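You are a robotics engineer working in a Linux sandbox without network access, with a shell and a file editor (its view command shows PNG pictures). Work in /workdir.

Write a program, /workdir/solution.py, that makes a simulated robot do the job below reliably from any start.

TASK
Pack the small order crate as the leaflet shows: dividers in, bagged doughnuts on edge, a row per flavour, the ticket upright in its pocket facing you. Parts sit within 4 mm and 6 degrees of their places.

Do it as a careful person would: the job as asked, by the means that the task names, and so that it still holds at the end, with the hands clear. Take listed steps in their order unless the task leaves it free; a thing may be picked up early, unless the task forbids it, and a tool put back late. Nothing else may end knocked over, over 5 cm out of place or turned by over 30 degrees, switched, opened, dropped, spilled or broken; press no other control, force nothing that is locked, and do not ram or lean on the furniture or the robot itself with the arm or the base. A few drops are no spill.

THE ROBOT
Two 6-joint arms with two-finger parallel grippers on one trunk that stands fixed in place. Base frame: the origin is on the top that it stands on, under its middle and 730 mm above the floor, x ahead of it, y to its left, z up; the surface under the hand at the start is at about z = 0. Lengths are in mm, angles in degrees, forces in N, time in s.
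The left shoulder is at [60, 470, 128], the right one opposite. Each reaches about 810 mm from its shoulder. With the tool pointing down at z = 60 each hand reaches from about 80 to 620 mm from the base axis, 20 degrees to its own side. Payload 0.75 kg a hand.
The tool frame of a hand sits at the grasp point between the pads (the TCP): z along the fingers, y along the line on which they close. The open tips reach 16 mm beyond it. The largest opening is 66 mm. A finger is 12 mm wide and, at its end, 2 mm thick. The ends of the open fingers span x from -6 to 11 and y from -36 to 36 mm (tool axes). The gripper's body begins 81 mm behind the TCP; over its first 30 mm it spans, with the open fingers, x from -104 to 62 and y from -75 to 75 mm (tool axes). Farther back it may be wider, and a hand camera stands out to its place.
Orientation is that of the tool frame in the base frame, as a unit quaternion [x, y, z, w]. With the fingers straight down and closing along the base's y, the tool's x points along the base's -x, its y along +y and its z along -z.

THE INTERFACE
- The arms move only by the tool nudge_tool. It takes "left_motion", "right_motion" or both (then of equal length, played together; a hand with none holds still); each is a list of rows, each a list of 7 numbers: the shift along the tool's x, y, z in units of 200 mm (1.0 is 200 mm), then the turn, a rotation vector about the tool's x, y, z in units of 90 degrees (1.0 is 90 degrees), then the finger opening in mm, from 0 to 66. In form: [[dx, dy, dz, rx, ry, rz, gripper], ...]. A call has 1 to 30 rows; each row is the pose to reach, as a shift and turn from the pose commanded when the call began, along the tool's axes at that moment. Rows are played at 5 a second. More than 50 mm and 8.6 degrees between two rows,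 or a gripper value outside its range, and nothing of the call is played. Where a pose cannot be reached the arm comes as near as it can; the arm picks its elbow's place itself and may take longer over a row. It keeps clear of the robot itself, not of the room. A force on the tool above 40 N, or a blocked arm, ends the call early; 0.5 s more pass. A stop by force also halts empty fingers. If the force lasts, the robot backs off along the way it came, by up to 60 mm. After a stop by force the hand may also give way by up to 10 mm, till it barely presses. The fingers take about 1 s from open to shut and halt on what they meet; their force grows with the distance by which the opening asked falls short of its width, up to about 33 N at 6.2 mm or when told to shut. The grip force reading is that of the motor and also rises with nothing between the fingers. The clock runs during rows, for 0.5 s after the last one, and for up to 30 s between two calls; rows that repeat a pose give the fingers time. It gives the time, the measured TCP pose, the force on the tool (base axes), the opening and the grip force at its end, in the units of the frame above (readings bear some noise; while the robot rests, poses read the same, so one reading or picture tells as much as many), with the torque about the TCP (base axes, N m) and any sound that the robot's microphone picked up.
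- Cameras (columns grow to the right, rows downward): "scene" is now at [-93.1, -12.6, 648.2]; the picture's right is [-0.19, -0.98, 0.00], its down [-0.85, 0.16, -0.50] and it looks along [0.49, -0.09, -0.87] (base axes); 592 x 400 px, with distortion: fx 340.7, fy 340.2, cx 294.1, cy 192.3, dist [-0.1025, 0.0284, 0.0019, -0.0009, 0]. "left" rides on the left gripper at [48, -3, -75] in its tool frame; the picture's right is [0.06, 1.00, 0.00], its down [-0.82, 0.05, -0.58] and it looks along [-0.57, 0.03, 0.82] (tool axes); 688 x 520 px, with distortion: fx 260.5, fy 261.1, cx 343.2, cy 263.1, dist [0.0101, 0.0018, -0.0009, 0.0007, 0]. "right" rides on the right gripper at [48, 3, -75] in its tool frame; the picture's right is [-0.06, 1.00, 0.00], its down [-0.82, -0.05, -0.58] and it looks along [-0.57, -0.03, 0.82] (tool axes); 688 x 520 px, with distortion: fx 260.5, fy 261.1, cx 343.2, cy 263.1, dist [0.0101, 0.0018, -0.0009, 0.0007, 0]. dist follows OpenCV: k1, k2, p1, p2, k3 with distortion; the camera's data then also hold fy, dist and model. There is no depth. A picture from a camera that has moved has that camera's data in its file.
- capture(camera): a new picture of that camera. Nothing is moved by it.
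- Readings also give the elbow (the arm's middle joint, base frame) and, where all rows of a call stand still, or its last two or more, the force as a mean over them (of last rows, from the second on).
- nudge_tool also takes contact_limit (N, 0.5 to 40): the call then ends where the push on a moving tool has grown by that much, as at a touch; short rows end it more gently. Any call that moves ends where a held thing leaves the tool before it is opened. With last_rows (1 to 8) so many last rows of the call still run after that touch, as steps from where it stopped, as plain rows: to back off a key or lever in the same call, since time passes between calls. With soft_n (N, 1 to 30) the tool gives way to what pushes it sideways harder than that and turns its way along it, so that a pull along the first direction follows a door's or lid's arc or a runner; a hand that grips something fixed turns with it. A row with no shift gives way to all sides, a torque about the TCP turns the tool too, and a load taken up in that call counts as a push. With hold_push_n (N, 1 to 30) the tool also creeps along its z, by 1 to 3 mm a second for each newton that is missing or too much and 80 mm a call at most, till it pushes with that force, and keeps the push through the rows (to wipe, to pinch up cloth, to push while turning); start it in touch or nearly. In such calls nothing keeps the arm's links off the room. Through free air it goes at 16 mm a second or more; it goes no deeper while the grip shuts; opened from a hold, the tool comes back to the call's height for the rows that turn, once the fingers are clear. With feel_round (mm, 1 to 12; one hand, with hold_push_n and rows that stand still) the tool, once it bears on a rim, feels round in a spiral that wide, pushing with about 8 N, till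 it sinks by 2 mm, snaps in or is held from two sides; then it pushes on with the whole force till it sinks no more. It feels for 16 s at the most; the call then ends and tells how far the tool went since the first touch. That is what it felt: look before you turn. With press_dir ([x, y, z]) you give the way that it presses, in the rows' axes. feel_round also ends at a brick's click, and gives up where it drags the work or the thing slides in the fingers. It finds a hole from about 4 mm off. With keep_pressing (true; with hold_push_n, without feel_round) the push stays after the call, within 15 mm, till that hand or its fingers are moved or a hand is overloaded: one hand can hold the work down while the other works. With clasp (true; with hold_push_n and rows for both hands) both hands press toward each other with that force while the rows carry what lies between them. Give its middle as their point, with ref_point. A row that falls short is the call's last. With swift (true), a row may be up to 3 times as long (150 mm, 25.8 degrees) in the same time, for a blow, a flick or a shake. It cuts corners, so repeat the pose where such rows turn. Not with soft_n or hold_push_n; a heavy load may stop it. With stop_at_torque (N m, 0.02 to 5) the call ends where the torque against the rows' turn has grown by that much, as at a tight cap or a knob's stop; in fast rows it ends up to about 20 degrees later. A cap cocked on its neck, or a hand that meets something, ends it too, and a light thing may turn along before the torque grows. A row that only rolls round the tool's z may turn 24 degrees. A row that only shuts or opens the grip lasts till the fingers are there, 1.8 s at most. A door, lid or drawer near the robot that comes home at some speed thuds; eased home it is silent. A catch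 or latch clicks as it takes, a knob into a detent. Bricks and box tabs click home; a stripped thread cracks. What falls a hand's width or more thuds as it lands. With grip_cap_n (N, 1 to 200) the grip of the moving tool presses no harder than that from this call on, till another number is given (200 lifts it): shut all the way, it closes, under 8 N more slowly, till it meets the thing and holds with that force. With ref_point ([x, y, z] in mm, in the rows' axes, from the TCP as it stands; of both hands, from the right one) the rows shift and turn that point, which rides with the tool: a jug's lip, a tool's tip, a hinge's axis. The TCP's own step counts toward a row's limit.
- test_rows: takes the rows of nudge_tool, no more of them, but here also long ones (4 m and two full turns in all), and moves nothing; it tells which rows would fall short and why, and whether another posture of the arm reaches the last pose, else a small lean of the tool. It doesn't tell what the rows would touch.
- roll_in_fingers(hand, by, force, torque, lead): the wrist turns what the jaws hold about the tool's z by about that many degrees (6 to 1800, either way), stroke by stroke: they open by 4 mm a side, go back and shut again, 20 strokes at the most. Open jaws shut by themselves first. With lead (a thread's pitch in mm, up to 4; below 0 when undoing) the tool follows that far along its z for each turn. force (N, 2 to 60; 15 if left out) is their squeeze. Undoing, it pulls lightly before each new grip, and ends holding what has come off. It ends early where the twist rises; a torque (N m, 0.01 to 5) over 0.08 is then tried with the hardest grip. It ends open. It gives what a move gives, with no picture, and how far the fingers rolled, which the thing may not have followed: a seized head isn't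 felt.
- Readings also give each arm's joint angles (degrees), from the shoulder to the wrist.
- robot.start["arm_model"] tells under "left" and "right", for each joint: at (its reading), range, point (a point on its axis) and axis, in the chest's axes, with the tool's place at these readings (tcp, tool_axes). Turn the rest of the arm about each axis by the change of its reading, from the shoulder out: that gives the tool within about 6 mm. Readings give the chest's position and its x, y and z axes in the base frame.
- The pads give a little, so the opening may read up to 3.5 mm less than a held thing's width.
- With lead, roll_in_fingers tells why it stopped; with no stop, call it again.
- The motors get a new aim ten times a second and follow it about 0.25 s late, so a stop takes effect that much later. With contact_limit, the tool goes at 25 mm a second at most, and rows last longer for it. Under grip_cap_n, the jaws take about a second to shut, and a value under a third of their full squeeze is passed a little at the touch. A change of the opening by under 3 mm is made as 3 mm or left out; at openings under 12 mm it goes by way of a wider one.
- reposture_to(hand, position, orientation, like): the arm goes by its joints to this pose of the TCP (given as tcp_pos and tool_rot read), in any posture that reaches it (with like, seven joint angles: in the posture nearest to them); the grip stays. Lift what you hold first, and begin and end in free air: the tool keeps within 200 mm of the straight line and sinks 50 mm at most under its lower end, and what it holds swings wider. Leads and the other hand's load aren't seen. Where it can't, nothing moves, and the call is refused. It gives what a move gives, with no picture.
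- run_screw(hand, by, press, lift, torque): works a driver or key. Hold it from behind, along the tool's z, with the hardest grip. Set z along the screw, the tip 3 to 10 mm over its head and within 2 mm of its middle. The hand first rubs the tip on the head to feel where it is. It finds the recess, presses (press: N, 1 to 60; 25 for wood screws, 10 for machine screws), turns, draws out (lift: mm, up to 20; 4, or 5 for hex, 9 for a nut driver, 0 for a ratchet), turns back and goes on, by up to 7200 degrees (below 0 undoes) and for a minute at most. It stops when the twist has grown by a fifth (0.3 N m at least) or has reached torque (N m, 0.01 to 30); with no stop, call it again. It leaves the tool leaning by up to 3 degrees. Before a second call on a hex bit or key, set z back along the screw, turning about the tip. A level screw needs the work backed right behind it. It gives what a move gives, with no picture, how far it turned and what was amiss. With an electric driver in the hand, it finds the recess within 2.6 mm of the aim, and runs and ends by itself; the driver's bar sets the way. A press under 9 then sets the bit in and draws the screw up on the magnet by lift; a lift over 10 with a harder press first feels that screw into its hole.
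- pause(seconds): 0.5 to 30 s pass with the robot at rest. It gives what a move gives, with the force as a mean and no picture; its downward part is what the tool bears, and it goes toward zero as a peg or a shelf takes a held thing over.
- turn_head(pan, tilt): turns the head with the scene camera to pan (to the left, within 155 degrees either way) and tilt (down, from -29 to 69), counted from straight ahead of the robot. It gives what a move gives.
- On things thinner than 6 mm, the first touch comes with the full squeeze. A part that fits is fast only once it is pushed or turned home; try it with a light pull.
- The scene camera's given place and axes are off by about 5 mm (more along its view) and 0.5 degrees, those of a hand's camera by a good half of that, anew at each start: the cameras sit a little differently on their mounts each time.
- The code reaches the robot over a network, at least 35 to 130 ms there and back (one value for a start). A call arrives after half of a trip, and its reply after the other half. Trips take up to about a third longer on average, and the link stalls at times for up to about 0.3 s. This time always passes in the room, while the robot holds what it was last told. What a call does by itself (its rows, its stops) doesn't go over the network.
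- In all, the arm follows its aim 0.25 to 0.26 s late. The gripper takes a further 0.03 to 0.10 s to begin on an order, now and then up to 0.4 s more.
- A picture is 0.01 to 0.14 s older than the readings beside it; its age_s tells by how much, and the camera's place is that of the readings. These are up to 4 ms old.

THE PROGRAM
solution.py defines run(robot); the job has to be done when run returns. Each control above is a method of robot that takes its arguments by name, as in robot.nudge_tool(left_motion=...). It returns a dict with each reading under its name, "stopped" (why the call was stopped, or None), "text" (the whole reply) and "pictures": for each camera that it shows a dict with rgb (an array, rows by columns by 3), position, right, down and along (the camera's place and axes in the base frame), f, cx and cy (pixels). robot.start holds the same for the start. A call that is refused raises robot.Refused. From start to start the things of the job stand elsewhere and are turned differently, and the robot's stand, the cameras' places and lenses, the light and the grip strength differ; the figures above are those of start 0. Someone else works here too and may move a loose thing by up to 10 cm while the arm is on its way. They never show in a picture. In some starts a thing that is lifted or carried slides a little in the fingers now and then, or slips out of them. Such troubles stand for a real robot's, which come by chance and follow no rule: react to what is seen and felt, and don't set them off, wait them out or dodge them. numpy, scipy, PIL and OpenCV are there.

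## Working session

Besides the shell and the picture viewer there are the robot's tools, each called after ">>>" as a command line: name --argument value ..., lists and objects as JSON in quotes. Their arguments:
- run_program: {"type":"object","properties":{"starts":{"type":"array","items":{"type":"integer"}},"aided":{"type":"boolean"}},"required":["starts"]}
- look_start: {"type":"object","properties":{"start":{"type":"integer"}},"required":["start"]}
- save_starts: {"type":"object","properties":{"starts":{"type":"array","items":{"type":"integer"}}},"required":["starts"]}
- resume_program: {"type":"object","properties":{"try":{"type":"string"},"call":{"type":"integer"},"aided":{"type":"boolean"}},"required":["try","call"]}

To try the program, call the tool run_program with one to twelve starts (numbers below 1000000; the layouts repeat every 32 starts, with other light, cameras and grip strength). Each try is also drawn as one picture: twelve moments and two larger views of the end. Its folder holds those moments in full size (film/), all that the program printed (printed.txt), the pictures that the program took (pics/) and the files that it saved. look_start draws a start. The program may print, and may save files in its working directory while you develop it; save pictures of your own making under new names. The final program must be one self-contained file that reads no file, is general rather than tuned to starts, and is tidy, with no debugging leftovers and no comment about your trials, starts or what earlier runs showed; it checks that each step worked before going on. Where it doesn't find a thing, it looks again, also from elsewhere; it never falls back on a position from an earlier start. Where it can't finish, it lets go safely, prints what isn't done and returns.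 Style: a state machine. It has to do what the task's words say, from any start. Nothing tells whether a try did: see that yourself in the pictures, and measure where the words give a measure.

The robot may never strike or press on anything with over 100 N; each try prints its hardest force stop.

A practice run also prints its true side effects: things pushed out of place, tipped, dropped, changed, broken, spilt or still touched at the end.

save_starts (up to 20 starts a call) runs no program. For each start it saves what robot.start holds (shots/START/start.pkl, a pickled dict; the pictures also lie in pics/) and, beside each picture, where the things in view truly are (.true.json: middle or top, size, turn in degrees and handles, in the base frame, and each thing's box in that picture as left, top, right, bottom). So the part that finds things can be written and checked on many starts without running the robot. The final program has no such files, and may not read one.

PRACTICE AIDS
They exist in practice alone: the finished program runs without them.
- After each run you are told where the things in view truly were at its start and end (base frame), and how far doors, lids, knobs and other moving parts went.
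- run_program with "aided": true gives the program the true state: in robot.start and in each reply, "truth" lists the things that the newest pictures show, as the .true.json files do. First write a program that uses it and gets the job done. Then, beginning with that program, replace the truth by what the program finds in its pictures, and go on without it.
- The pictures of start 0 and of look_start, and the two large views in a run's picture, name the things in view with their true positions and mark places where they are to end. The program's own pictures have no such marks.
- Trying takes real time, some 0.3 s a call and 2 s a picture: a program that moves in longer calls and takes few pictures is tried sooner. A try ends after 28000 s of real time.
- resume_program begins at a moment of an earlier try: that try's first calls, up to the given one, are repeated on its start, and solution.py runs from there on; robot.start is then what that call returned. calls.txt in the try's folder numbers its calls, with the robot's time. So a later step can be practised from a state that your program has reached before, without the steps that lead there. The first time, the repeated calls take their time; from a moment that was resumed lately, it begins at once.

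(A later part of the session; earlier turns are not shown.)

```bash
cd /workdir && awk '/^\[30[0-9]\]/{f=1} f' runs/050_start171/notes.txt | grep -v "^      \|crate \(left\|right\|scene\)\|misfit\|check\|hover\|feet\|held [0-9]" | cut -c1-200 | awk -F'[][]' '$2<700' | head -70
```

```text
[301] grasp 40.7
DROPPED at [ -7.1  49.1 135. ]
[310] TROUBLE align: dropped on purpose
[321] map suspects [array([367.5, -41.2]), array([133.9, 146.5]), array([ 483. , -188.9]), array([583.9, -99.6]), array([314.4, 305. ])] trays [array([332.4, 179.7]), array([ 390.5, -305.4])] 
[327] examine chocolate [367.5 -41.2] score 0.13 share 0.23 (array([365.7, -62.9,  62.1]), array([ 12.8,  98.6, -11. ]), 'TRUE [389. -52.  40.] tilt 0 yaw 90.0')
[335] examine chocolate [133.9 146.5] score 0.04 share 0.16 (array([182.3,  88.8, 119.6]), array([ -4.5,  66.1, -74.9]), 'TRUE [201. 331.  36.] tilt 0 yaw -88.0')
[342] examine chocolate [ 483.  -188.9] score 0.61 share 0.73 (array([ 491.5, -193.3,   25.4]), array([-25.9,  92.1, -29. ]), 'TRUE [ 497. -191.   27.] tilt 108 yaw 145.0')
[346] plan chocolate [204.2 336. ] left lean 10 True grasp rest 1 cost 0.1 the near chocolate doughnut true-err [ 4.9 -3.4  0.  -1.1] tilt 0
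[349] part 0.60 score 0.58 [-5.   7.   0.   0.   0.   0.3] true-err [ 0.1  3.8  0.  -0.9] tilt 0
[352] part 0.60 score 0.52 [-0.4  0.1  0.   0.   0.   0.3] true-err [-0.3  3.9  0.  -0.6] tilt 0
[357] grasp 40.7
  reply nudge_tool {'stopped in row 7 (left hand)': 'the held thing left the tool; the commanded pose is now the measured one'}
[362] TROUBLE align: the left arm was stopped (stopped: stopped in row 7 (left hand): the held thing left the tool; the commanded pose is now the measured one)
[374] map suspects [array([320.4, -52.6]), array([313.6, 303.3]), array([227.8, 483. ]), array([271.8, -50.6]), array([197.1, 330.5])] trays [array([332.5, 179.5]), array([ 391. , -305.8])] 
[380] examine chocolate [320.4 -52.6] score 0.23 share 0.41 (array([329.4, -53.6,  32.9]), array([-9.3, 99.5,  3.1]), 'TRUE [333. -53.  35.] tilt 88 yaw -5.0')
[380] plan chocolate [384.4 -54.7] right lean 0 True grasp rest 1 cost 0.3 [ 130. -220.] true-err [-0.8 -9.6 -0.7 -8.3] tilt 0
[382] part 0.54 score 0.51 [1.  2.6 0.  0.  0.  6.4] true-err [ 0.6 -7.1 -0.7 -1.8] tilt 0
[385] part 0.47 score 0.42 [ 0.4 -0.1  0.   0.   0.  -0.2] true-err [ 1.  -7.3 -0.7 -2.1] tilt 0
[390] grasp 41.8
[395] carried true-err [-7.2 -1.4 -0.6  4.5] tilt 1
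[401] plan chocolate [329.4 -53.6] left lean 90 False scoop rest 0 cost 19.5 [130.  80.] true-err [ -2.4   2.5  -2.1 -11.5] tilt 98
[405] part 0.31 score 0.12 [-2.4  0.   3.4  0.   0.3  0. ] true-err [ -5.6  -0.1  -2.1 -11.3] tilt 98
[405] TROUBLE approach: the chocolate is not where it was
[453] map suspects [array([328.6, -54.6]), array([577.4, -97.2]), array([ 576. , -204.3]), array([579.5, 111.6]), array([311.8, 302.2])] trays [array([328.2, 176.1]), array([ 388.2, -306.1])] 
[460] examine chocolate [328.6 -54.6] score 0.23 share 0.47 (array([327.4, -55.4,  34.2]), array([-13.6,  98.5, -10.9]), 'TRUE [332. -56.  35.] tilt 98 yaw 3.0')
[460] plan chocolate [327.4 -55.4] right lean -90 False scoop rest 0 cost 19.4 [130.  80.] true-err [-4.5  0.8 -0.8 -4.7] tilt 98
[462] part 0.50 score 0.34 [-1.7  0.   1.9  0.   5.9  0. ] true-err [-6.4 -0.9 -0.8 -0.1] tilt 98
[465] part 0.41 score 0.23 [-0.4  0.   0.9  0.  -0.1 -0. ] true-err [-6.8 -1.8 -0.8 -0.1] tilt 98
  reply nudge_tool {'stopped in row 25 (right hand)': 'the held thing left the tool; the commanded pose is now the measured one'}
[469] stroke [ -1.1 -21.4  23.4  -0.4  -0.2  -0. ]
[471] scoop 59.0
  reply nudge_tool {'stopped in row 6 (right hand)': 'the held thing left the tool; the commanded pose is now the measured one'}
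[474] scoop 46.1
[478] carried true-err [-4.  -0.4 41.  65.5] tilt 90
[494] examine chocolate [129.   81.6] score 0.47 share 0.67 (array([125.4,  86.7,  37.4]), array([-99.5,   9.7,  -2.8]), 'TRUE [131.  87.  36.] tilt 90 yaw 46.0')
[499] plan chocolate [125.4  86.7] left lean 45 False grasp rest 1 cost 3.0 [130.  80.] true-err [-4.1  3.8  1.4 68.8] tilt 90
[503] part 0.40 score 0.24 [ 0.   0.4 -2.   0.9  0.  -0. ] true-err [-4.6  1.8  1.4 68.1] tilt 90
[506] part 0.37 score 0.21 [ 0.  -0.1 -0.4 -0.1  0.   0. ] true-err [-4.5  1.4  1.4 68.1] tilt 90
[511] grasp 40.7
[514] carried true-err [ 3.9 -3.  -0.2 -0.5] tilt 1
[526] examine chocolate [128.9  78.2] score 0.52 share 0.61 (array([128.7,  77.5,  36.6]), array([ 4.8,  2.4, 99.9]), 'TRUE [135.  79.  36.] tilt 0 yaw -134.0')
[526] plan chocolate [ 125.9 -218.9] right lean 0 True grasp rest 1 cost 0.0 the near chocolate doughnut true-err [-6.  -1.3  0.   3.5] tilt 0
[529] part 0.63 score 0.61 [-1.2  1.5  0.   0.   0.  -4.7] true-err [-7.3  0.2  0.  -1.2] tilt 0
[532] part 0.57 score 0.52 [ 0.1 -0.2  0.   0.   0.   0.3] true-err [-7.2  0.   0.  -0.8] tilt 0
[537] grasp 40.7
[547] entered True [-0.4  0.4 64.4  0.3  0.   0.1] w 40.7
[548] seated True [ 0.1  0.6  0.4  0.2 -0.2  0.2] w 40.7
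[553] plan chocolate [128.7  77.5] right lean 10 True grasp rest 1 cost 0.1 the middle chocolate doughnut true-err [ 5.5 -3.5  0.6 -0.5] tilt 0
[555] part 0.55 score 0.52 [-2.  -0.8  0.   0.   0.  -0.8] true-err [ 3.4 -4.3  0.6 -1.4] tilt 0
[558] part 0.47 score 0.41 [1.1 0.3 0.  0.  0.  0.8] true-err [ 4.6 -4.   0.6 -0.6] tilt 0
[563] grasp 40.7
  reply nudge_tool {'heard': 'thud, thud', 'stopped in row 7 (right hand)': 'the held thing left the tool; the commanded pose is now the measured one'}
[566] TROUBLE grasp: the right arm was stopped (stopped: stopped in row 7 (right hand): the held thing left the tool; the commanded pose is now the measured one)
  reply reposture_to {'heard': 'thud'}
[578] map suspects [array([128.8,  82.3]), array([313., 303.]), array([227.1, 483.1]), array([-147.5, -258.4]), array([578.5, 111.5])] trays [array([332.1, 179. ]), array([ 390.7, -305.9])] 
[585] examine chocolate [128.8  82.3] score 0.05 share 0.17 (array([109.9, -12.1, 105.8]), array([66.6, 74.6, -0.1]), 'TRUE [276. -56.  40.] tilt 0 yaw 91.0')
[591] examine chocolate [313. 303.] score 0.09 share 0.21 (array([338.6, 326.6,  15.7]), array([  0.7,  -4.4, -99.9]), 'TRUE [276. -56.  40.] tilt 0 yaw 91.0')
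[598] examine chocolate [227.1 483.1] score 0.12 share 0.38 (array([249.3, 497.7,  12.1]), array([-98.3,  18.3,  -2.3]), 'TRUE [276. -56.  40.] tilt 0 yaw 91.0')
[607] examine chocolate [-147.5 -258.4] score 0.02 share 0.05 (array([-191.6, -184.7,  100. ]), array([  2.2,  72.1, -69.3]), 'TRUE [276. -56.  40.] tilt 0 yaw 91.0')
[615] examine chocolate [578.5 111.5] score 0.04 share 0.13 (array([569.6, 111.5,  37. ]), array([  -0.2,    0.1, -100. ]), 'TRUE [ 497. -191.   27.] tilt 108 yaw 145.0')
[615] plan chocolate [ 491.5 -193.3] right lean 180 False scoop rest -1 cost 25.7 [ 580. -340.] true-err [  3.2   5.   -1.6 -15.8] tilt 108
[618] part 0.56 score 0.46 [-0.9 -0.2  0.3 -0.9  3.4 -1.1] true-err [  2.2   4.8  -1.6 -13.2] tilt 108
[621] part 0.49 score 0.39 [-0.2 -0.3 -0.7 -0.   0.2 -0.1] true-err [  2.    5.6  -1.6 -13.1] tilt 108
[625] stroke [ 3.5 21.6 19.3 -0.7 -0.6  0.1]
[627] scoop 63.0
  reply nudge_tool {'stopped in row 5 (right hand)': 'the held thing left the tool; the commanded pose is now the measured one'}
[630] scoop 46.1
[634] carried true-err [-8.1 -2.9 41.5  0. ] tilt 154
  reply nudge_tool {'stopped in row 6 (right hand)': "the force on the tool changed by as much as was asked; the commanded pose now lies on the row's line, as far along as the tool got"}
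  reply nudge_tool {'stopped in row 5 (right hand)': "the force on the tool changed by as much as was asked; the commanded pose now lies on the row's line, as far along as the tool got"}
```

```bash
cd /workdir && awk '/^\[22[0-9]\]/{f=1} f' runs/050_start190/notes.txt | grep -v "^      \|crate \(left\|right\|scene\)\|misfit\|check\|hover\|feet\|held [0-9]\|map " | cut -c1-200 | head -70
```

```text
[225] TROUBLE align: dropped on purpose
[243] examine strawberry [238.6 321.7] score 0.06 share 0.15 (array([259.5, 332.9,  15.4]), array([  1.3,  -9.4, -99.6]), 'TRUE [287. -51.  40.] tilt 0 yaw -88.0')
[250] examine strawberry [189.4 437.2] score 0.07 share 0.20 (array([191.5, 458. ,  14.9]), array([ -0.5,   9.6, -99.5]), 'TRUE [287. -51.  40.] tilt 0 yaw -88.0')
[258] examine strawberry [412.4 -68.8] score 0.46 share 0.54 (array([354.6, -56.4,  96.8]), array([-11.3,  99.2,  -5.4]), 'TRUE [348. -60.  97.] tilt 90 yaw 103.0')
[258] plan strawberry [354.6 -56.4] right lean 0 False drag rest 1 cost 7.3 [302.7 -86.4] true-err [ 2.  -7.3 -0.2 -6.5] tilt 90
[260] part 0.56 score 0.43 [-0.5  0.   0.7 -0.   4.8  0. ] true-err [ 1.4 -7.9 -0.2 -2.7] tilt 90
[276] examine strawberry [302.7 -86.4] score 0.36 share 0.50 (array([297.7, -69.6,  66.6]), array([ -1.6,  81.8, -57.6]), 'TRUE [292. -70.  66.] tilt 119 yaw 92.0')
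[276] plan strawberry [350.3 -47.7] right lean 0 False grasp rest 1 cost 7.5 [ 100. -100.] true-err [-16.    6.1  -2.7  -1.4] tilt 19
[278] part 0.26 score 0.25 [14.2  2.8  0.   0.   0.  -0.3] true-err [-1.7  8.5 -2.7 -1.7] tilt 19
[281] part 0.25 score 0.23 [ 0.2  3.2  0.   0.   0.  -0. ] true-err [-1.4 11.8 -2.7 -1.8] tilt 19
  reply nudge_tool {'stopped in row 5 (right hand)': "the force on the tool changed by as much as was asked; the commanded pose now lies on the row's line, as far along as the tool got"}
  reply nudge_tool {'stopped in row 2 (right hand)': "the force on the tool changed by as much as was asked; the commanded pose now lies on the row's line, as far along as the tool got"}
  reply nudge_tool {'stopped in row 3 (right hand)': "the force on the tool changed by as much as was asked; the commanded pose now lies on the row's line, as far along as the tool got"}
[288] TROUBLE grasp: the fingers landed on the strawberry
[307] examine strawberry [358.1 -64.9] score 0.38 share 0.51 (array([354. , -59.7,  41.7]), array([ -8.1, -19.3,  97.8]), 'TRUE [345. -64.  42.] tilt 19 yaw -87.0')
[307] plan strawberry [354.  -59.7] right lean 10 False grasp rest 1 cost 6.4 [ 100. -100.] true-err [-3.8  9.2 -0.3 -0.1] tilt 19
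[309] part 0.34 score 0.31 [2.2 2.4 0.  0.  0.  3.8] true-err [-1.6 11.6 -0.3  3.7] tilt 19
[312] part 0.29 score 0.25 [-0.5  0.8  0.   0.   0.   0.1] true-err [-2.2 12.3 -0.3  3.7] tilt 19
  reply nudge_tool {'stopped in row 6 (right hand)': "the force on the tool changed by as much as was asked; the commanded pose now lies on the row's line, as far along as the tool got"}
  reply nudge_tool {'stopped in row 3 (right hand)': "the force on the tool changed by as much as was asked; the commanded pose now lies on the row's line, as far along as the tool got"}
  reply nudge_tool {'stopped in row 3 (right hand)': "the force on the tool changed by as much as was asked; the commanded pose now lies on the row's line, as far along as the tool got"}
[319] TROUBLE grasp: the fingers landed on the strawberry
[377] examine strawberry [357.4 -64.5] score 0.43 share 0.55 (array([351.7, -60.4,  42.4]), array([ -6.4, -28.4,  95.7]), 'TRUE [345. -64.  42.] tilt 18 yaw -87.0')
[377] plan strawberry [293.3 -49.3] left lean 0 False grasp rest 1 cost 9.4 [460. 290.] true-err [-15.3  26.6   7.3   0.6] tilt 61
[381] part 0.01 score 0.00 [-0. -1.  0.  0.  0.  0.] true-err [-15.3  25.6   7.3   0.6] tilt 61
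[381] TROUBLE approach: the strawberry is not where it was
[436] examine strawberry [238.6 -74.2] score 0.35 share 0.51 (array([272.6, -66.5,  34.8]), array([ 1.9, 87.9, 47.6]), 'TRUE [267. -65.  32.] tilt 61 yaw -89.0')
[436] plan strawberry [297.7 -69.6] right lean 90 False scoop rest 0 cost 21.8 [130. -40.] true-err [-0.8 -5.6  0.6  1. ] tilt 119
[438] part 0.39 score 0.32 [ 1.3 -0.4 -0.6 -0.   1.1 -0.8] true-err [ 0.5 -4.9  0.6  1.8] tilt 119
[441] part 0.31 score 0.25 [-0.2  0.1  0.2 -0.   0.  -0. ] true-err [ 0.4 -5.1  0.6  1.8] tilt 119
[445] stroke [-13.7  25.9  16.2  -0.    0.1   0. ]
[447] scoop 16.3
[449] scoop 6.2
[459] examine strawberry [297.1 -68.5] score 0.38 share 0.54 (array([295.2, -13.8,  64.8]), array([ -0.2,  78. , -62.6]), 'TRUE [289. -15.  66.] tilt 123 yaw 84.0')
[459] TROUBLE choose: no arm can make the next move
[505] plan strawberry [295.2 -13.8] left lean 180 False grasp rest -1 cost 22.9 [460. 290.] true-err [ 1.9 -6.  -1.2  2.5] tilt 123
[510] part 0.44 score 0.26 [-4.   1.   1.2  0.  -1.3  1. ] true-err [-2.  -8.  -1.2  1.6] tilt 123
[513] part 0.41 score 0.25 [-0.6 -0.1 -0.1 -0.   0.2 -0.2] true-err [-2.6 -7.9 -1.2  1.7] tilt 123
[518] TROUBLE grasp: the fingers landed on the strawberry
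[575] examine strawberry [240.2  -4.7] score 0.28 share 0.40 (array([306.9, -16.3,  62.2]), array([  4.1,  83.4, -55. ]), 'TRUE [299. -21.  67.] tilt 113 yaw 83.0')
[575] plan strawberry [306.9 -16.3] left lean -165 False grasp rest -1 cost 24.5 [460. 290.] true-err [ 5.7 -7.3 -4.8  7.7] tilt 113
[580] part 0.38 score 0.21 [-9.8  0.5 -0.   0.   0.1 -0. ] true-err [-4.  -9.  -4.8  7.7] tilt 113
[583] part 0.42 score 0.23 [-0.   0.3  0.4  0.   0.  -0. ] true-err [-3.9 -9.5 -4.8  7.7] tilt 113
[588] TROUBLE grasp: the fingers landed on the strawberry
"solution.py", line 2020, in grasp
    raise Trouble(f"the fingers landed on the {part.kind.name}")
<run_path>.Trouble: the fingers landed on the strawberry

During handling of the above exception, another exception occurred:

Traceback (most recent call last):
  File "solution.py", line 2287, in run
    try: _run(spy)
  File "solution.py", line 2214, in run
    note(job, "TROUBLE", None, f"{state}: {trouble}")
    ~~~~^^^^^^^^^^^^^^^^^^^^^^^^^^^^^^^^^^^^^^^^^^^^^
  File "solution.py", line 2272, in note
    if job.total > 24 or job.troubles > 5: raise SystemError("dev limit")
SystemError: dev limit
```

```bash
cd /workdir && ls && wc -l parts/*.py && cat build.py && cat parts/p8_job.py
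```

```text
__pycache__
_all.py
build.py
cal.pkl
campose.pkl
cfit.py
cfit2.py
cfit3.py
cfit4.py
dev.py
devlib.py
dn.pkl
e1.py
e2.py
e3.py
ex.pkl
fr.py
geo.py
kin.py
lay.py
mont.py
parts
parts_v1
parts_v2
parts_v3
parts_v4
parts_v5
parts_v6
pics
plotlay.py
poses0.pkl
poses1.pkl
poses2.pkl
rep.py
runs
shots
solution.py
start0
sub.py
t_51.py
t_acc.py
t_arm.py
t_blk.py
t_cal.py
t_cal2.py
t_cal3.py
t_calls.py
t_crate.py
t_div.py
t_dn0.py
t_dn1.py
t_dn2.py
t_dn3.py
t_dn4.py
t_dn5.py
t_dv0.py
t_dvs.py
t_ekf.py
t_ex.py
t_fing.py
t_fr.py
t_glob.py
t_gr.py
t_h.py
t_h2.py
t_hc.py
t_hc2.py
t_held.py
t_heldstat.py
t_insp.py
t_lane.py
t_lean.py
t_log.py
t_lost.py
t_mov.py
t_mov2.py
t_n.py
t_near.py
t_o.py
t_pics.py
t_plan.py
t_plan2.py
t_probe.py
t_reg.py
t_rep.py
t_right.py
t_room.py
t_sc.py
t_sc.sh
t_sc2.py
t_scene.py
t_scene2.py
t_sco.py
t_seat.py
t_self.py
t_slide.py
t_slips.py
t_tilt.py
t_tilt2.py
t_tilt3.py
t_tk.py
t_tk2.py
t_top.py
t_tq.py
t_tr.py
t_tr2.py
t_wall.py
t_wall2.py
t_wall3.py
t_wide.py
t_wide2.py
t_z.py
topv.py
tri.py
world.pkl
x_arm.py
x_card.py
x_dev.py
x_drop.py
x_drop1.py
x_flat.py
x_flat_pinch.py
x_foot.py
x_knock.py
x_lane.py
x_probe.py
x_scoop.py
x_self.py
x_top.py
x_wall.py
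zoom.py
   102 parts/p1_geometry.py
   109 parts/p2_kinematics.py
   249 parts/p3_vision.py
   163 parts/p4_shapes.py
   220 parts/p5_search.py
   489 parts/p6_plan.py
   189 parts/p7_arm.py
   696 parts/p8_job.py
  2217 total
import glob,sys,re
def source(skip=()):
    return ''.join(open(f).read() for f in sorted(glob.glob('/workdir/parts/p*.py')) if not any(k in f for k in skip))
if __name__=='__main__':
    s=source()
    import ast,collections
    N=[]
    for n in ast.parse(s).body:
        if isinstance(n,(ast.FunctionDef,ast.ClassDef)):
            N.append(n.name)
            if isinstance(n,ast.ClassDef): N+=[n.name+'.'+m.name for m in n.body if isinstance(m,ast.FunctionDef)]
        elif isinstance(n,ast.Assign): N+=[x.id for t in n.targets for x in ast.walk(t) if isinstance(x,ast.Name)]
    D=[k for k,c in collections.Counter(N).items() if c>1]
    assert not D,D
    if sys.argv[1:]:
        s=s.replace('            print(f"Trouble in the state {state}: {trouble}.")\n','')
        s+=''.join(open(f).read() for f in sys.argv[1:])
    else: s=re.sub(r'(?m)^ +note\(.*\n','',s)
    open('/workdir/solution.py','w').write(s.rstrip()+'\n')
# ---------------------------------------------------------------------------- the job

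TUCKED = np.array([-10.0, 90, 0, 100])
HEAD_TURNS = (((0, 60), (42, 58), (-42, 58)), ((15, 50), (70, 62), (-70, 62), (-15, 68)))
DITHER = ((0, 0), (0, 1.2), (0, -1.2), (1.2, 0), (-1.2, 0), (0, 2.4), (0, -2.4))
PATIENCE = 14       # troubles in a row before the job is given up
FAINT = 0.12        # a held part that shows less well is not where it is thought to be
MOST_PLANS = 100
MOST_SEATINGS = 4   # of one place
CARD_PLAY = {"divider": (6, 1.5, 2), "ticket": (2, 2, 0.4)}    # in fingers that have just shut


class Job:
    """The states of the job. Each is a method that returns the name of the next."""

    def __init__(self, robot):
        self.robot = robot
        self.balances = {camera: Balance() for camera in ("scene", *SIDES)}
        first = {side: View(side, robot.start["pictures"][side], self.balances[side]) for side in SIDES}
        self.calibration = Calibration({side: inv(reading_of(robot.start, side)) @ first[side].stated for side in SIDES})
        self.arms = {side: Arm(robot, side, self.calibration) for side in SIDES}
        self.views, self.clutter, self.calibrated, self.disturbed = [], None, False, False
        self.crate = Part(KINDS["crate"], None)
        self.parts, self.trays, self.holders = [], [], {}
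        self.suspects, self.cleared, self.traces = [], [], []
        self.packed, self.askew, self.seatings, self.failures = [], set(), Counter(), []
        self.plan, self.grip, self.held_shape, self.seat = NO_PLAN, None, None, None
        self.plans = self.troubles = self.misses = 0

    # ------------------------------------------------------------------ what is known

    @property
    def arm(self):
        return self.arms[self.plan.side]

    @property
    def load(self):
        return NO_LOAD if self.grip is None else load_of(self.plan.part.kind, self.grip)

    def things(self, without=None):
        """The kind and the pose of the crate and of each part, loose or packed."""
        loose = [(part.kind, part.pose) for part in [self.crate] + self.parts if part is not without and part.pose is not None]
        return loose + [(place.kind, self.crate.pose @ place.pose) for place in self.packed]

    def doughnuts(self):
        return [pose for kind, pose in self.things() if kind.name in FLAVOURS]

    def bodies(self, without=None):
        pieces = [(piece, pose) for kind, pose in self.things(without) for piece in kind.pieces]
        return pieces + [(TRAY, tray) for tray in self.trays] + list(self.holders.values())

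    def planner(self, without=None):
        if without is None and self.grip is not None:
            without = self.plan.part
        return Planner(self.calibration, Room(self.clutter, self.bodies(without)), self.failures)

    def open_places(self):
        """The empty places of the first step of the leaflet that has any."""
        steps = ([place for place in step if place not in self.packed] for step in STEPS)
        return next((places for places in steps if places), [])

    def wanted(self, name):
        return sum(place.kind.name == name for place in PLACES if place not in self.packed)

    def lacking(self, name):
        """How many more parts of a kind are wanted than are known."""
        return self.wanted(name) - sum(part.kind.name == name for part in self.parts)

    def missing(self):
        return [name for name in FLAVOURS if self.lacking(name) > 0]

    def over_crate(self, pose):
        return covers(box(125, 107, 0, 73), self.crate.pose, pose)

    def strays(self):
        """What is loose in the crate: the topmost first, and what leans before what it leans on."""
        parts = [part for part in self.parts if self.over_crate(part.pose) and self.wanted(part.kind.name)]
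        return sorted(parts, key=lambda part: -part.pose[2, 3] - 20 * part.fallen)

    def free_places(self, part):
        """The empty places for a part; a doughnut keeps away from where another is loose."""
        others = [other for other in self.strays() if other is not part and part.kind.name in FLAVOURS]
        return [place for place in places_of(part.kind) if place not in self.packed
                and all(gap(other.pose, self.crate.pose @ place.pose) > 45 + 70 * other.fallen for other in others)]

    def holding(self):
        kind = self.plan.part.kind
        return kind.width / 2 - 0.7 < self.arm.width < kind.width + (6 if self.plan.hold.square else 25)

    def may_retry(self):
        """Whether to try the place again with the same grip; each miss pushes a doughnut up in the fingers."""
        return self.misses < (3 if self.plan.part.kind.name in FLAVOURS else len(DITHER))

    def distrust_hold(self, cost):
        self.failures.append((self.plan.side, self.plan.part.pose @ self.plan.hold.tool, cost))

    def lose_track(self, *poses):
        """Forgets the doughnut of the plan, which is to be sought about these poses."""
        self.parts.remove(self.plan.part)
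        self.traces = [pose[:3, 3] for pose in poses]
        self.suspects, self.cleared = self.traces[:], []
        self.disturbed |= any(gap(pose, self.crate.pose) < 170 for pose in poses)

    def unpack(self, place, pose):
        self.packed.remove(place)
        self.parts.append(Part(place.kind, pose))

    # ------------------------------------------------------------------ seeing

    def look(self, camera):
        view = View(camera, self.robot.capture(camera=camera)["pictures"][camera], self.balances[camera])
        if self.grip is not None and camera == self.plan.side and self.plan.part.kind.name in FLAVOURS:
            bag = view.pixels(apply(inv(self.grip @ self.calibration.mount(camera)), 1.15 * BUN))
            view.maps["hand"] = np.maximum(view["robot"], filled(view.rgb.shape[:2], bag))
        return self.calibration.correct(view)

    def see_fingers(self, view, opening):
        """Learns from the fingers how the camera sits on the hand."""
        expected = self.calibration.expect(lambda: inv(self.calibration.mount(view.camera)), spread(0.1, 0.1, 0.1, 0.02, 0.02, 0.02))
        found = fit(view, finger_shape(opening), *expected[:2])
        note(self, "fingers", view, found)
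        if found.share > 0.4:
            self.calibration.learn(expected, found)

    def see_crate(self, view, least, rounds=3):
        """Learns from the crate; gives its pose as this view has it, or None if it does not show."""
        def model():
            return inv(self.calibration.camera(view)) @ self.calibration.crate()

        lever = carry(inv(model()))
        expected = self.calibration.expect(model, lever @ Calibration.UNMODELLED @ lever.T)
        dividers = [place.pose for place in STEPS[0] if place in self.packed and place is not self.plan.place]
        found = fit(view, divided(crate_shape, dividers), *expected[:2], divided(crate_outline, dividers), rounds)
        note(self, "crate", view, found, expected[0])
        if found.share < least:
            return None
        self.calibration.learn(expected, found)
        self.crate.pose = self.calibration.crate()
        return self.calibration.correct(view).pose @ found.pose

    def follow_crate(self, view, least=0.38):
        """The pose of the crate, which may have been nudged, in a view of a hand."""
        for sigma, sigma_yaw, rounds, share in ((1.5, 0.6, 3, 0.55), (8, 4, 9, least)):
            self.calibration.loosen_crate(sigma, sigma_yaw)
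            crate = self.see_crate(view, share, rounds)
            if crate is not None:
                return crate
        raise Trouble("the crate is not where it was")

    def follow_part(self, part, sigma, sigma_yaw, must_show=True):
        """Corrects, with the working hand's camera, the pose of a loose part."""
        view = self.look(self.plan.side)
        if part is self.crate:
            self.follow_crate(view, 0.33)
            return
        if part.fallen:
            hide_behind(view, self.bodies(part), part.pose[:3, 3])
        look = part.kind.packed_look if self.over_crate(part.pose) else part.kind.loose_look
        found = recognise(view, look, part.pose, on_table(sigma, sigma_yaw, along=4 if part.kind.name == "divider" else 1), 3)
        note(self, "part", view, found, part.pose)
        if found.score > (0.15 if part.fallen else 0.22):
            part.pose = found.pose
        elif must_show:
            raise Trouble(f"the {part.kind.name} is not where it was")

    def follow_grip(self, view, play=(4, 6, 7)):
        """Corrects how the part sits in the fingers, given its `play` along, down and round; tells how well it shows."""
        kind, mount = self.plan.part.kind, self.calibration.mount(view.camera)
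        if not self.holding():
            raise Trouble(f"the {kind.name} has left the fingers")
        guess, pinch = inv(self.grip @ mount), self.grip @ frame(PINCH)

        def fitted(swung, along, down, swing):
            doubt = carry(pinch) @ spread(along, 0.2, down, 0.3, swing, 0.3) @ carry(pinch).T
            found = fit(view, self.held_shape, guess @ pinch @ turn(1, swung) @ inv(pinch), doubt, rounds=3)
            return found._replace(score=found.score - (swung / swing) ** 2 / 2)

        still = fitted(0, 0.7, 0.7, 0.4)
        slid = max((fitted(swung, *play) for swung in ((0,) if still.share > 0.2 else (0, -20, 20))), key=lambda f: f.score)
        moved_by = norm(apply(inv(guess) @ slid.pose, kind.body) - kind.body, axis=1).mean()
        best = slid if slid.score > still.score + 5 else still
        found = best if moved_by > 1.7 + kind.width / 40 else still
        note(self, "held", view, found, guess, still, slid)
        if found.share > 0.2:
            self.grip = inv(mount @ found.pose)
        return best.share

    def has_entered(self, depth):
        """Whether both ends of the held part are so far inside their place; one may have caught on the rim and swung."""
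        place, kind = self.plan.place, self.plan.part.kind
        shows = self.follow_grip(self.look(self.plan.side)) > FAINT
        feet = apply(place.pose @ inv(self.seat) @ self.arm.tool @ inv(self.grip), kind.body[kind.body[:, 2] < 0])
        note(self, "feet", None, feet[::2, 2] - place.mouth)
        return shows and feet[:, 2].max() < place.mouth - depth

    def verify(self, views, places):
        """Counts a part as loose again if it does not sit in its place, going by the view that shows it best."""
        crates, empty = [self.follow_crate(view) for view in views], []
        for place in places:
            seats = [crate @ place.pose for crate in crates]
            fits = [recognise(view, place.kind.packed_look, seat, on_table(3, 4), 3) for view, seat in zip(views, seats)]
            best = np.argmax([found.score for found in fits])
            miss = inv(seats[best]) @ fits[best].pose
            if len(views) > 1:
                miss = misfit([(view, inv(view.pose) @ seat) for view, seat in zip(views, seats)], place.kind, miss)
                note(self, "misfit", None, change_of(miss))
            note(self, "check", views[best], fits[best], seats[best], place)
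            if fits[best].score < 0.08:
                empty.append(place)
            elif not off_seat(place.kind, change_of(miss)):
                self.askew.discard(place)
            elif self.seatings[place] < MOST_SEATINGS:
                self.unpack(place, seats[best] @ miss)
            else:
                self.askew.add(place)
        if empty:
            self.packed = [place for place in self.packed if place not in empty]
            self.traces, self.cleared, self.disturbed = [(self.crate.pose @ place.pose)[:3, 3] for place in empty], [], True
            raise Trouble(f"{empty[0].name} is not in its place")

    def look_around(self, thoroughly):
        """Takes new views of the table: with the head, and if need be with the hands too."""
        self.views = []
        for pan, tilt in HEAD_TURNS[0] + HEAD_TURNS[1] * thoroughly:
            self.robot.turn_head(pan=pan, tilt=tilt)
            self.views.append(self.look("scene"))
        if self.clutter is None:
            self.clutter = clutter_of(self.views, [])
        for side, waist, roll in product(SIDES * thoroughly, (0, 45, 90), (0, 160)):
            joints = np.r_[waist * -np.sign(SHOULDERS[side][1]), TUCKED, roll]
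            if self.grip is None and self.planner().strain(side, joints) < 3:
                self.go(side, joints)
                self.views.append(self.look(side))

    def spot_crate(self):
        """Finds the crate anew in the views."""
< truncated lines 398-559 >
...       if strays:
            plan = self.choose_in_crate(strays[0])
        elif not places or self.disturbed and self.packed:
            return "inspect"
        elif not self.packed and abs(wrap(yaw_of(self.crate.pose) - POCKET_FAR)) > 15:
            tickets = [part for part in self.parts if part.kind.name == "ticket"]
            plan = self.planner(self.crate).turning(self.crate, tickets)
        else:
            plan = self.choose_part(places)
        note(self, "plan", None, plan)
        if plan.cost > HOPELESS + 3 * self.troubles:
            raise Trouble("no arm can make the next move")
        self.plan, self.misses = plan, 0
        return "approach"

    def choose_part(self, places):
        """A fallen doughnut comes first, unless it is hard to get at."""
        kind, crate = places[0].kind, self.crate.pose
        parts = [part for part in self.parts if part.kind is kind or part.fallen and self.wanted(part.kind.name)]
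        if not parts:
            raise Trouble(f"no {kind.name} is in sight")
        plan = cheapest(self.planner(part).righting(part, crate) for part in parts if part.fallen)
        standing_parts = [part for part in parts if not part.fallen]
        if plan.cost > 4 * RELAY_COST and standing_parts:
            move = self.planner().next_move(standing_parts, places, crate)
            if move.cost > 6 * RELAY_COST and kind.name in FLAVOURS:
                move = cheapest([move, *(self.planner(part).freeing(part) for part in standing_parts)])
            return move if move.cost < max(plan.cost, HOPELESS) else plan
        return plan

    def choose_in_crate(self, part):
        """Deals with a part that is loose in the crate; doughnuts that hem a fallen one in are taken out first."""
        def hems_in(pose):
            return (abs((pose - part.pose)[:3, 3] @ crate[:3, :3]) < (35, 85, 45)).all()

        crate, planner, places = self.crate.pose, self.planner(part), self.free_places(part)
        if not part.fallen:
            return planner.next_move([part], places, crate) if places else planner.clearing(part, crate)
        plans = [planner.righting(part, crate)]
        if plans[0].cost > 5 * RELAY_COST:
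            for place in self.packed[:]:
                if place.kind.name in FLAVOURS and hems_in(crate @ place.pose):
                    self.unpack(place, crate @ place.pose)
            plans += [self.planner(other).clearing(other, crate) for other in self.parts if not other.fallen and hems_in(other.pose)]
        return cheapest(plans)

    def choose_for_held(self):
        """Packs what is in the hand if it can; else it goes on to its stop, or back to where it stood."""
        planner, held = self.planner(), self.plan._replace(cost=0, hold=self.plan.hold._replace(tool=self.grip))
        plan = cheapest(planner.packing([held], place, self.crate.pose) for place in self.free_places(held.part))
        if plan.cost < HOPELESS and held.hold.square and self.may_retry():
            self.plan = plan._replace(hold=self.plan.hold)
            return "align"
        if self.plan.place:
            self.distrust_hold(4)
            self.plan = self.plan._replace(goal=held.part.pose, place=None)
        return "set_down"

    def examine(self):
        """Looks closely, from three sides, where a missing doughnut is suspected."""
        near = np.r_[self.suspects.pop(0)[:2], 50]
        self.cleared.append(near)
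        side = min(SIDES, key=lambda side: abs(norm((near - SHOULDERS[side])[:2]) - 340))
        self.arms[side].opening = 66
        views = [self.view_of(side, near, 170, tilt, lean, (0, 30, -30)[self.troubles % 3]) for tilt, lean in ((25, 15), (0, -15), (-25, 15))]
        fits = {flavour: find_fallen(views, flavour, near, self.doughnuts()) for flavour in self.missing()}
        flavour = max(fits, key=lambda name: fits[name].score)
        note(self, "examine", None, (views, flavour, near, self.doughnuts(), fits[flavour]))
        if fits[flavour].score > 0.2:
            self.parts.append(Part(KINDS[flavour], settled(fits[flavour].pose)))
        return "choose"

    def approach(self):
        """Looks at the part from above; plans anew if it is not as it was thought to be."""
        part, hold = self.plan.part, self.plan.hold
        before = part.pose
        self.arm.opening = part.kind.opening
        high = self.calibration.joints(self.plan.side, self.above(part.pose @ hold.tool @ shift(z=-50), rise_of(part.kind, part.pose) - 40))
        if self.planner().cut_off(self.plan.side, high):
            self.distrust_hold(HOPELESS)
            return "choose"
        self.go(self.plan.side, high)
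        self.follow_part(part, 7, 10)
        if gap(before, part.pose) > 15 or norm(between(before, part.pose)[3:]) > 12:
            return "choose"
        tools = [shift(z=height) @ part.pose @ hold.tool for height in (50, 25, -2)]
        if not all(within_limits(self.calibration.joints(self.plan.side, tool)) for tool in tools) or not self.arm.allows(tools):
            self.distrust_hold(HOPELESS)
            return "choose"
        return hold.state

    def grasp(self):
        part, hold, arm = self.plan.part, self.plan.hold, self.arm
        tips = apply(part.pose @ hold.tool, [(PINCH[0], side * (part.kind.opening / 2 + 6), -4) for side in (-1, 1)])
        up = unit(Z - part.pose[2, 1] * part.pose[:3, 1])
        if self.planner(part).room.clearance(np.c_[tips, (6, 6)]) < 6:
            arm.opening = min(part.kind.opening, part.kind.width + 8)
        arm.glide(frame(25 * up) @ part.pose @ hold.tool @ shift(z=-25), 12)
        self.follow_part(part, 2, 3, must_show=not part.fallen)
        arm.settle(frame((30 + 10 * (part is self.crate)) * up) @ part.pose @ hold.tool)
        if not arm.lower(part.pose @ hold.tool, 3):
            raise Trouble(f"the fingers landed on the {part.kind.name}")
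        arm.rest()
        arm.grip(0, part.kind.force)
        note(self, "grasp", None, arm.width)
        if not self.holding():
            raise Trouble(f"the fingers missed the {part.kind.name}")
        self.grip = hold.tool @ moved(between(part.pose @ hold.tool, arm.tool) * ([1, 0, 1, 0, 1, 0] if hold.square else 1))
        self.held_shape = part.kind.held_shape
        if part.kind.name in FLAVOURS and hold.square:
            view = self.look(arm.side)
            note(self, "reference", view, None, inv(self.grip @ self.calibration.mount(arm.side)))
            self.held_shape = tailored(view, self.held_shape, inv(self.grip @ self.calibration.mount(arm.side)))
        elif part.kind.name in CARD_PLAY and self.follow_grip(self.look(arm.side), CARD_PLAY[part.kind.name]) < 0.3:
            self.grip = None
            raise Trouble(f"the {part.kind.name} does not sit in the fingers as it should")
        self.withdraw(rise_of(part.kind, part.pose))
        return "align" if self.plan.place else "set_down"

    def scoop(self):
        """Tips a flat doughnut up: one finger presses on its far half and goes on, till the other has it from below."""
        part, hold, arm = self.plan.part, self.plan.hold, self.arm
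        arm.opening = OPENINGS[hold.state]
        arm.glide(shift(z=35) @ part.pose @ hold.tool, 12)
        self.follow_part(part, 2, 3, must_show=False)
        self.distrust_hold(1)
        start = part.pose @ hold.tool
        arm.settle(start)
        arm.stroke(stroke_of(part, hold), 4, 4)
        note(self, "stroke", None, change_of(inv(start) @ arm.tool))
        lifted = shift(z=25) @ arm.tool
        for _ in range(2):
            with suppress(Stopped):    # the doughnut may turn in the fingers, which feels like losing it
                arm.grip(0, 6)
                note(self, "scoop", None, arm.width)
                arm.glide(lifted, 3, free=False)
        if self.holding():
            self.grip = scooped(hold, arm.width)
        else:
            arm.grip(66)
            self.lose_track(part.pose)
        self.withdraw(rise_of(part.kind, part.pose) - 25)
        return "choose" if self.grip is None else "set_down"

    def drag(self):
        """Slides a doughnut along with the fingertips."""
        part, hold, arm = self.plan.part, self.plan.hold, self.arm
        arm.opening = OPENINGS[hold.state]
        arm.glide(shift(z=35) @ part.pose @ hold.tool, 12)
        self.distrust_hold(2)
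        arm.settle(part.pose @ hold.tool)
        arm.stroke((self.plan.goal - part.pose)[:3, 3], 5)
        arm.rest()
        self.withdraw(rise_of(part.kind, part.pose))
        self.lose_track(self.plan.goal)
        return "choose"

    def set_down(self):
        part, goal, arm = self.plan.part, self.plan.goal, self.arm
        self.go_to(arm.side, self.above(goal @ self.grip, rise_of(part.kind, goal)))
        if not self.holding():
            raise Trouble(f"the {part.kind.name} has left the fingers")
        if self.plan.hold.state == "scoop":
            self.grip = scooped(self.plan.hold, arm.width)
        elif part is not self.crate and self.plan.hold.square:
            self.follow_grip(self.look(arm.side))
        note(self, "carried", None, None)
        arm.glide(shift(z=25) @ goal @ self.grip, 10)
        arm.lower(shift(z=-1) @ goal @ self.grip, 4)
        arm.rest()
        righted, part.pose = part.fallen, levelled(arm.tool @ inv(self.grip), goal)
        arm.grip(66 if righted else part.kind.opening)
        self.grip = None
        self.withdraw(rise_of(part.kind, goal), unit(Z - righted * arm.tool[:3, 2]))
        if righted:
            self.lose_track(part.pose)
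        if part is self.crate:
            self.calibration.set_crate(part.pose, 5, 3)
            self.follow_crate(self.view_crate(arm.side))
        return "choose"

    def align(self):
        """Brings the part over its place, and sees how the two lie to each other."""
        place, arm, kind = self.plan.place, self.arm, self.plan.part.kind
        seat = min((place.pose @ side for side in kind.turns), key=lambda pose: abs(between(self.plan.goal, self.crate.pose @ pose)[5]))
        aside, over = (shift(z=rise_of(kind, seat)) @ self.crate.pose @ step @ seat @ self.grip for step in (place.aside, SAME))
        self.go_to(arm.side, aside if self.planner().strain_at(arm.side, aside, self.load) < 5 else over)
        view = self.look(arm.side)
        self.seat = self.follow_crate(view) @ seat
        if self.follow_grip(view) < FAINT and self.misses:
            self.misses = len(DITHER)
            return "choose"
        if not arm.allows([self.seat @ shift(z=height) @ self.grip for height in (50, 25, -2)]):
            self.distrust_hold(HOPELESS)
            self.misses = len(DITHER)
            return "choose"
        return "insert"

    def insert(self):
        place, arm, kind = self.plan.place, self.arm, self.plan.part.kind
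        depth = place.mouth - place.pose[2, 3] - kind.body[:, 2].min()
        seat = self.seat @ shift(*DITHER[self.misses])

        def tool(height):
            return seat @ shift(z=height) @ self.grip

        for _ in range(3):
            arm.settle(tool(depth + 7))
            miss = change_of(inv(seat @ shift(z=depth + 7)) @ arm.tool @ inv(self.grip))
            if abs(miss[1]) < 0.7 and abs(miss[0]) < 1.5:
                break
        note(self, "hover", None, miss)
        entered = arm.lower(tool(depth - 12), 5) and self.has_entered(6)
        note(self, "entered", None, entered)
        seated = entered and (arm.lower(tool(0), 1.5) or arm.tool[2, 3] - tool(0)[2, 3] < 4)
        note(self, "seated", None, seated)
        arm.rest()
        if not self.holding():
            raise Trouble(f"the {kind.name} has left the fingers")
        if not seated:
            self.disturbed |= kind.name in FLAVOURS
            arm.glide(tool(depth + 20), 5, free=False)
            self.misses += 1
            return "align" if self.may_retry() else "choose"
        return "release"

    def release(self):
        """Lets go; the part counts as packed unless the check says otherwise."""
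        self.arm.grip(max(self.plan.part.kind.width + 6, 14))
        self.parts.remove(self.plan.part)
        self.packed.append(self.plan.place)
        self.seatings[self.plan.place] += 1
        self.grip = None
        self.withdraw(75)
        return "check"

    def check(self):
        self.verify([self.look(self.plan.side)], [self.plan.place])
        self.troubles = 0
        return "choose"

    def inspect(self):
        """Looks over all that is packed: at the end, and when something may have hit it."""
        side = self.nearest_first()[0]
        self.arms[side].opening, self.disturbed = 66, False
        self.verify([self.view_crate(side, tilt, roll) for tilt, roll in ((10, 35), (-10, -35))], self.packed[:])
        return "choose" if self.open_places() else "finish"

    def recover(self):
        """Frees the working hand from whatever it is among. A card that is lost over its place may have dropped into it."""
        if self.plan.side:
            arm, part, place = self.arm, self.plan.part, self.plan.place
            arm.rest()
            arm.pause(6)    # a light grip is slow to shut on nothing
            traces = [part.pose]
            if self.grip is None:
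                self.distrust_hold(4)
            elif not self.holding():
                if place and part.kind.name in CARD_PLAY and gap(arm.tool @ inv(self.grip), self.crate.pose @ place.pose) < 10:
                    return "release"
                self.grip, traces = None, [arm.tool, part.pose]
            if self.grip is None and part in self.parts and part.kind.name in FLAVOURS:
                self.lose_track(*traces)
            if self.grip is None and arm.opening == 0:
                arm.grip(part.kind.opening)
            if arm.tool[2, 3] < 150:
                self.withdraw(max(170 - arm.tool[2, 3], 40))
            if self.grip is None:
                self.plan = NO_PLAN
        return "survey" if self.troubles <= PATIENCE else "give_up"

    def give_up(self):
        """Puts back what is in the hand."""
        if self.grip is not None:
            if self.plan.place:
                self.plan = self.plan._replace(goal=self.plan.part.pose, place=None)
            self.set_down()
        return "finish"

    def finish(self):
        if self.clutter is not None:
            self.go(SIDES[0], HOME)
        return "report"

    def report(self):
        missing = [place.name for place in PLACES if place not in self.packed or place in self.askew]
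        print(f"Not done: {', '.join(missing)}." if missing else "The crate is packed.")


def run(robot):
    job, state = Job(robot), "start"
    while state:
        try:
            state = getattr(job, state)()
        except (Trouble, robot.Refused) as trouble:
            note(job, "TROUBLE", None, f"{state}: {trouble}")
            print(f"Trouble in the state {state}: {trouble}.")
            job.troubles += 1
            state = "recover" if job.troubles <= PATIENCE + 3 else "report"
```

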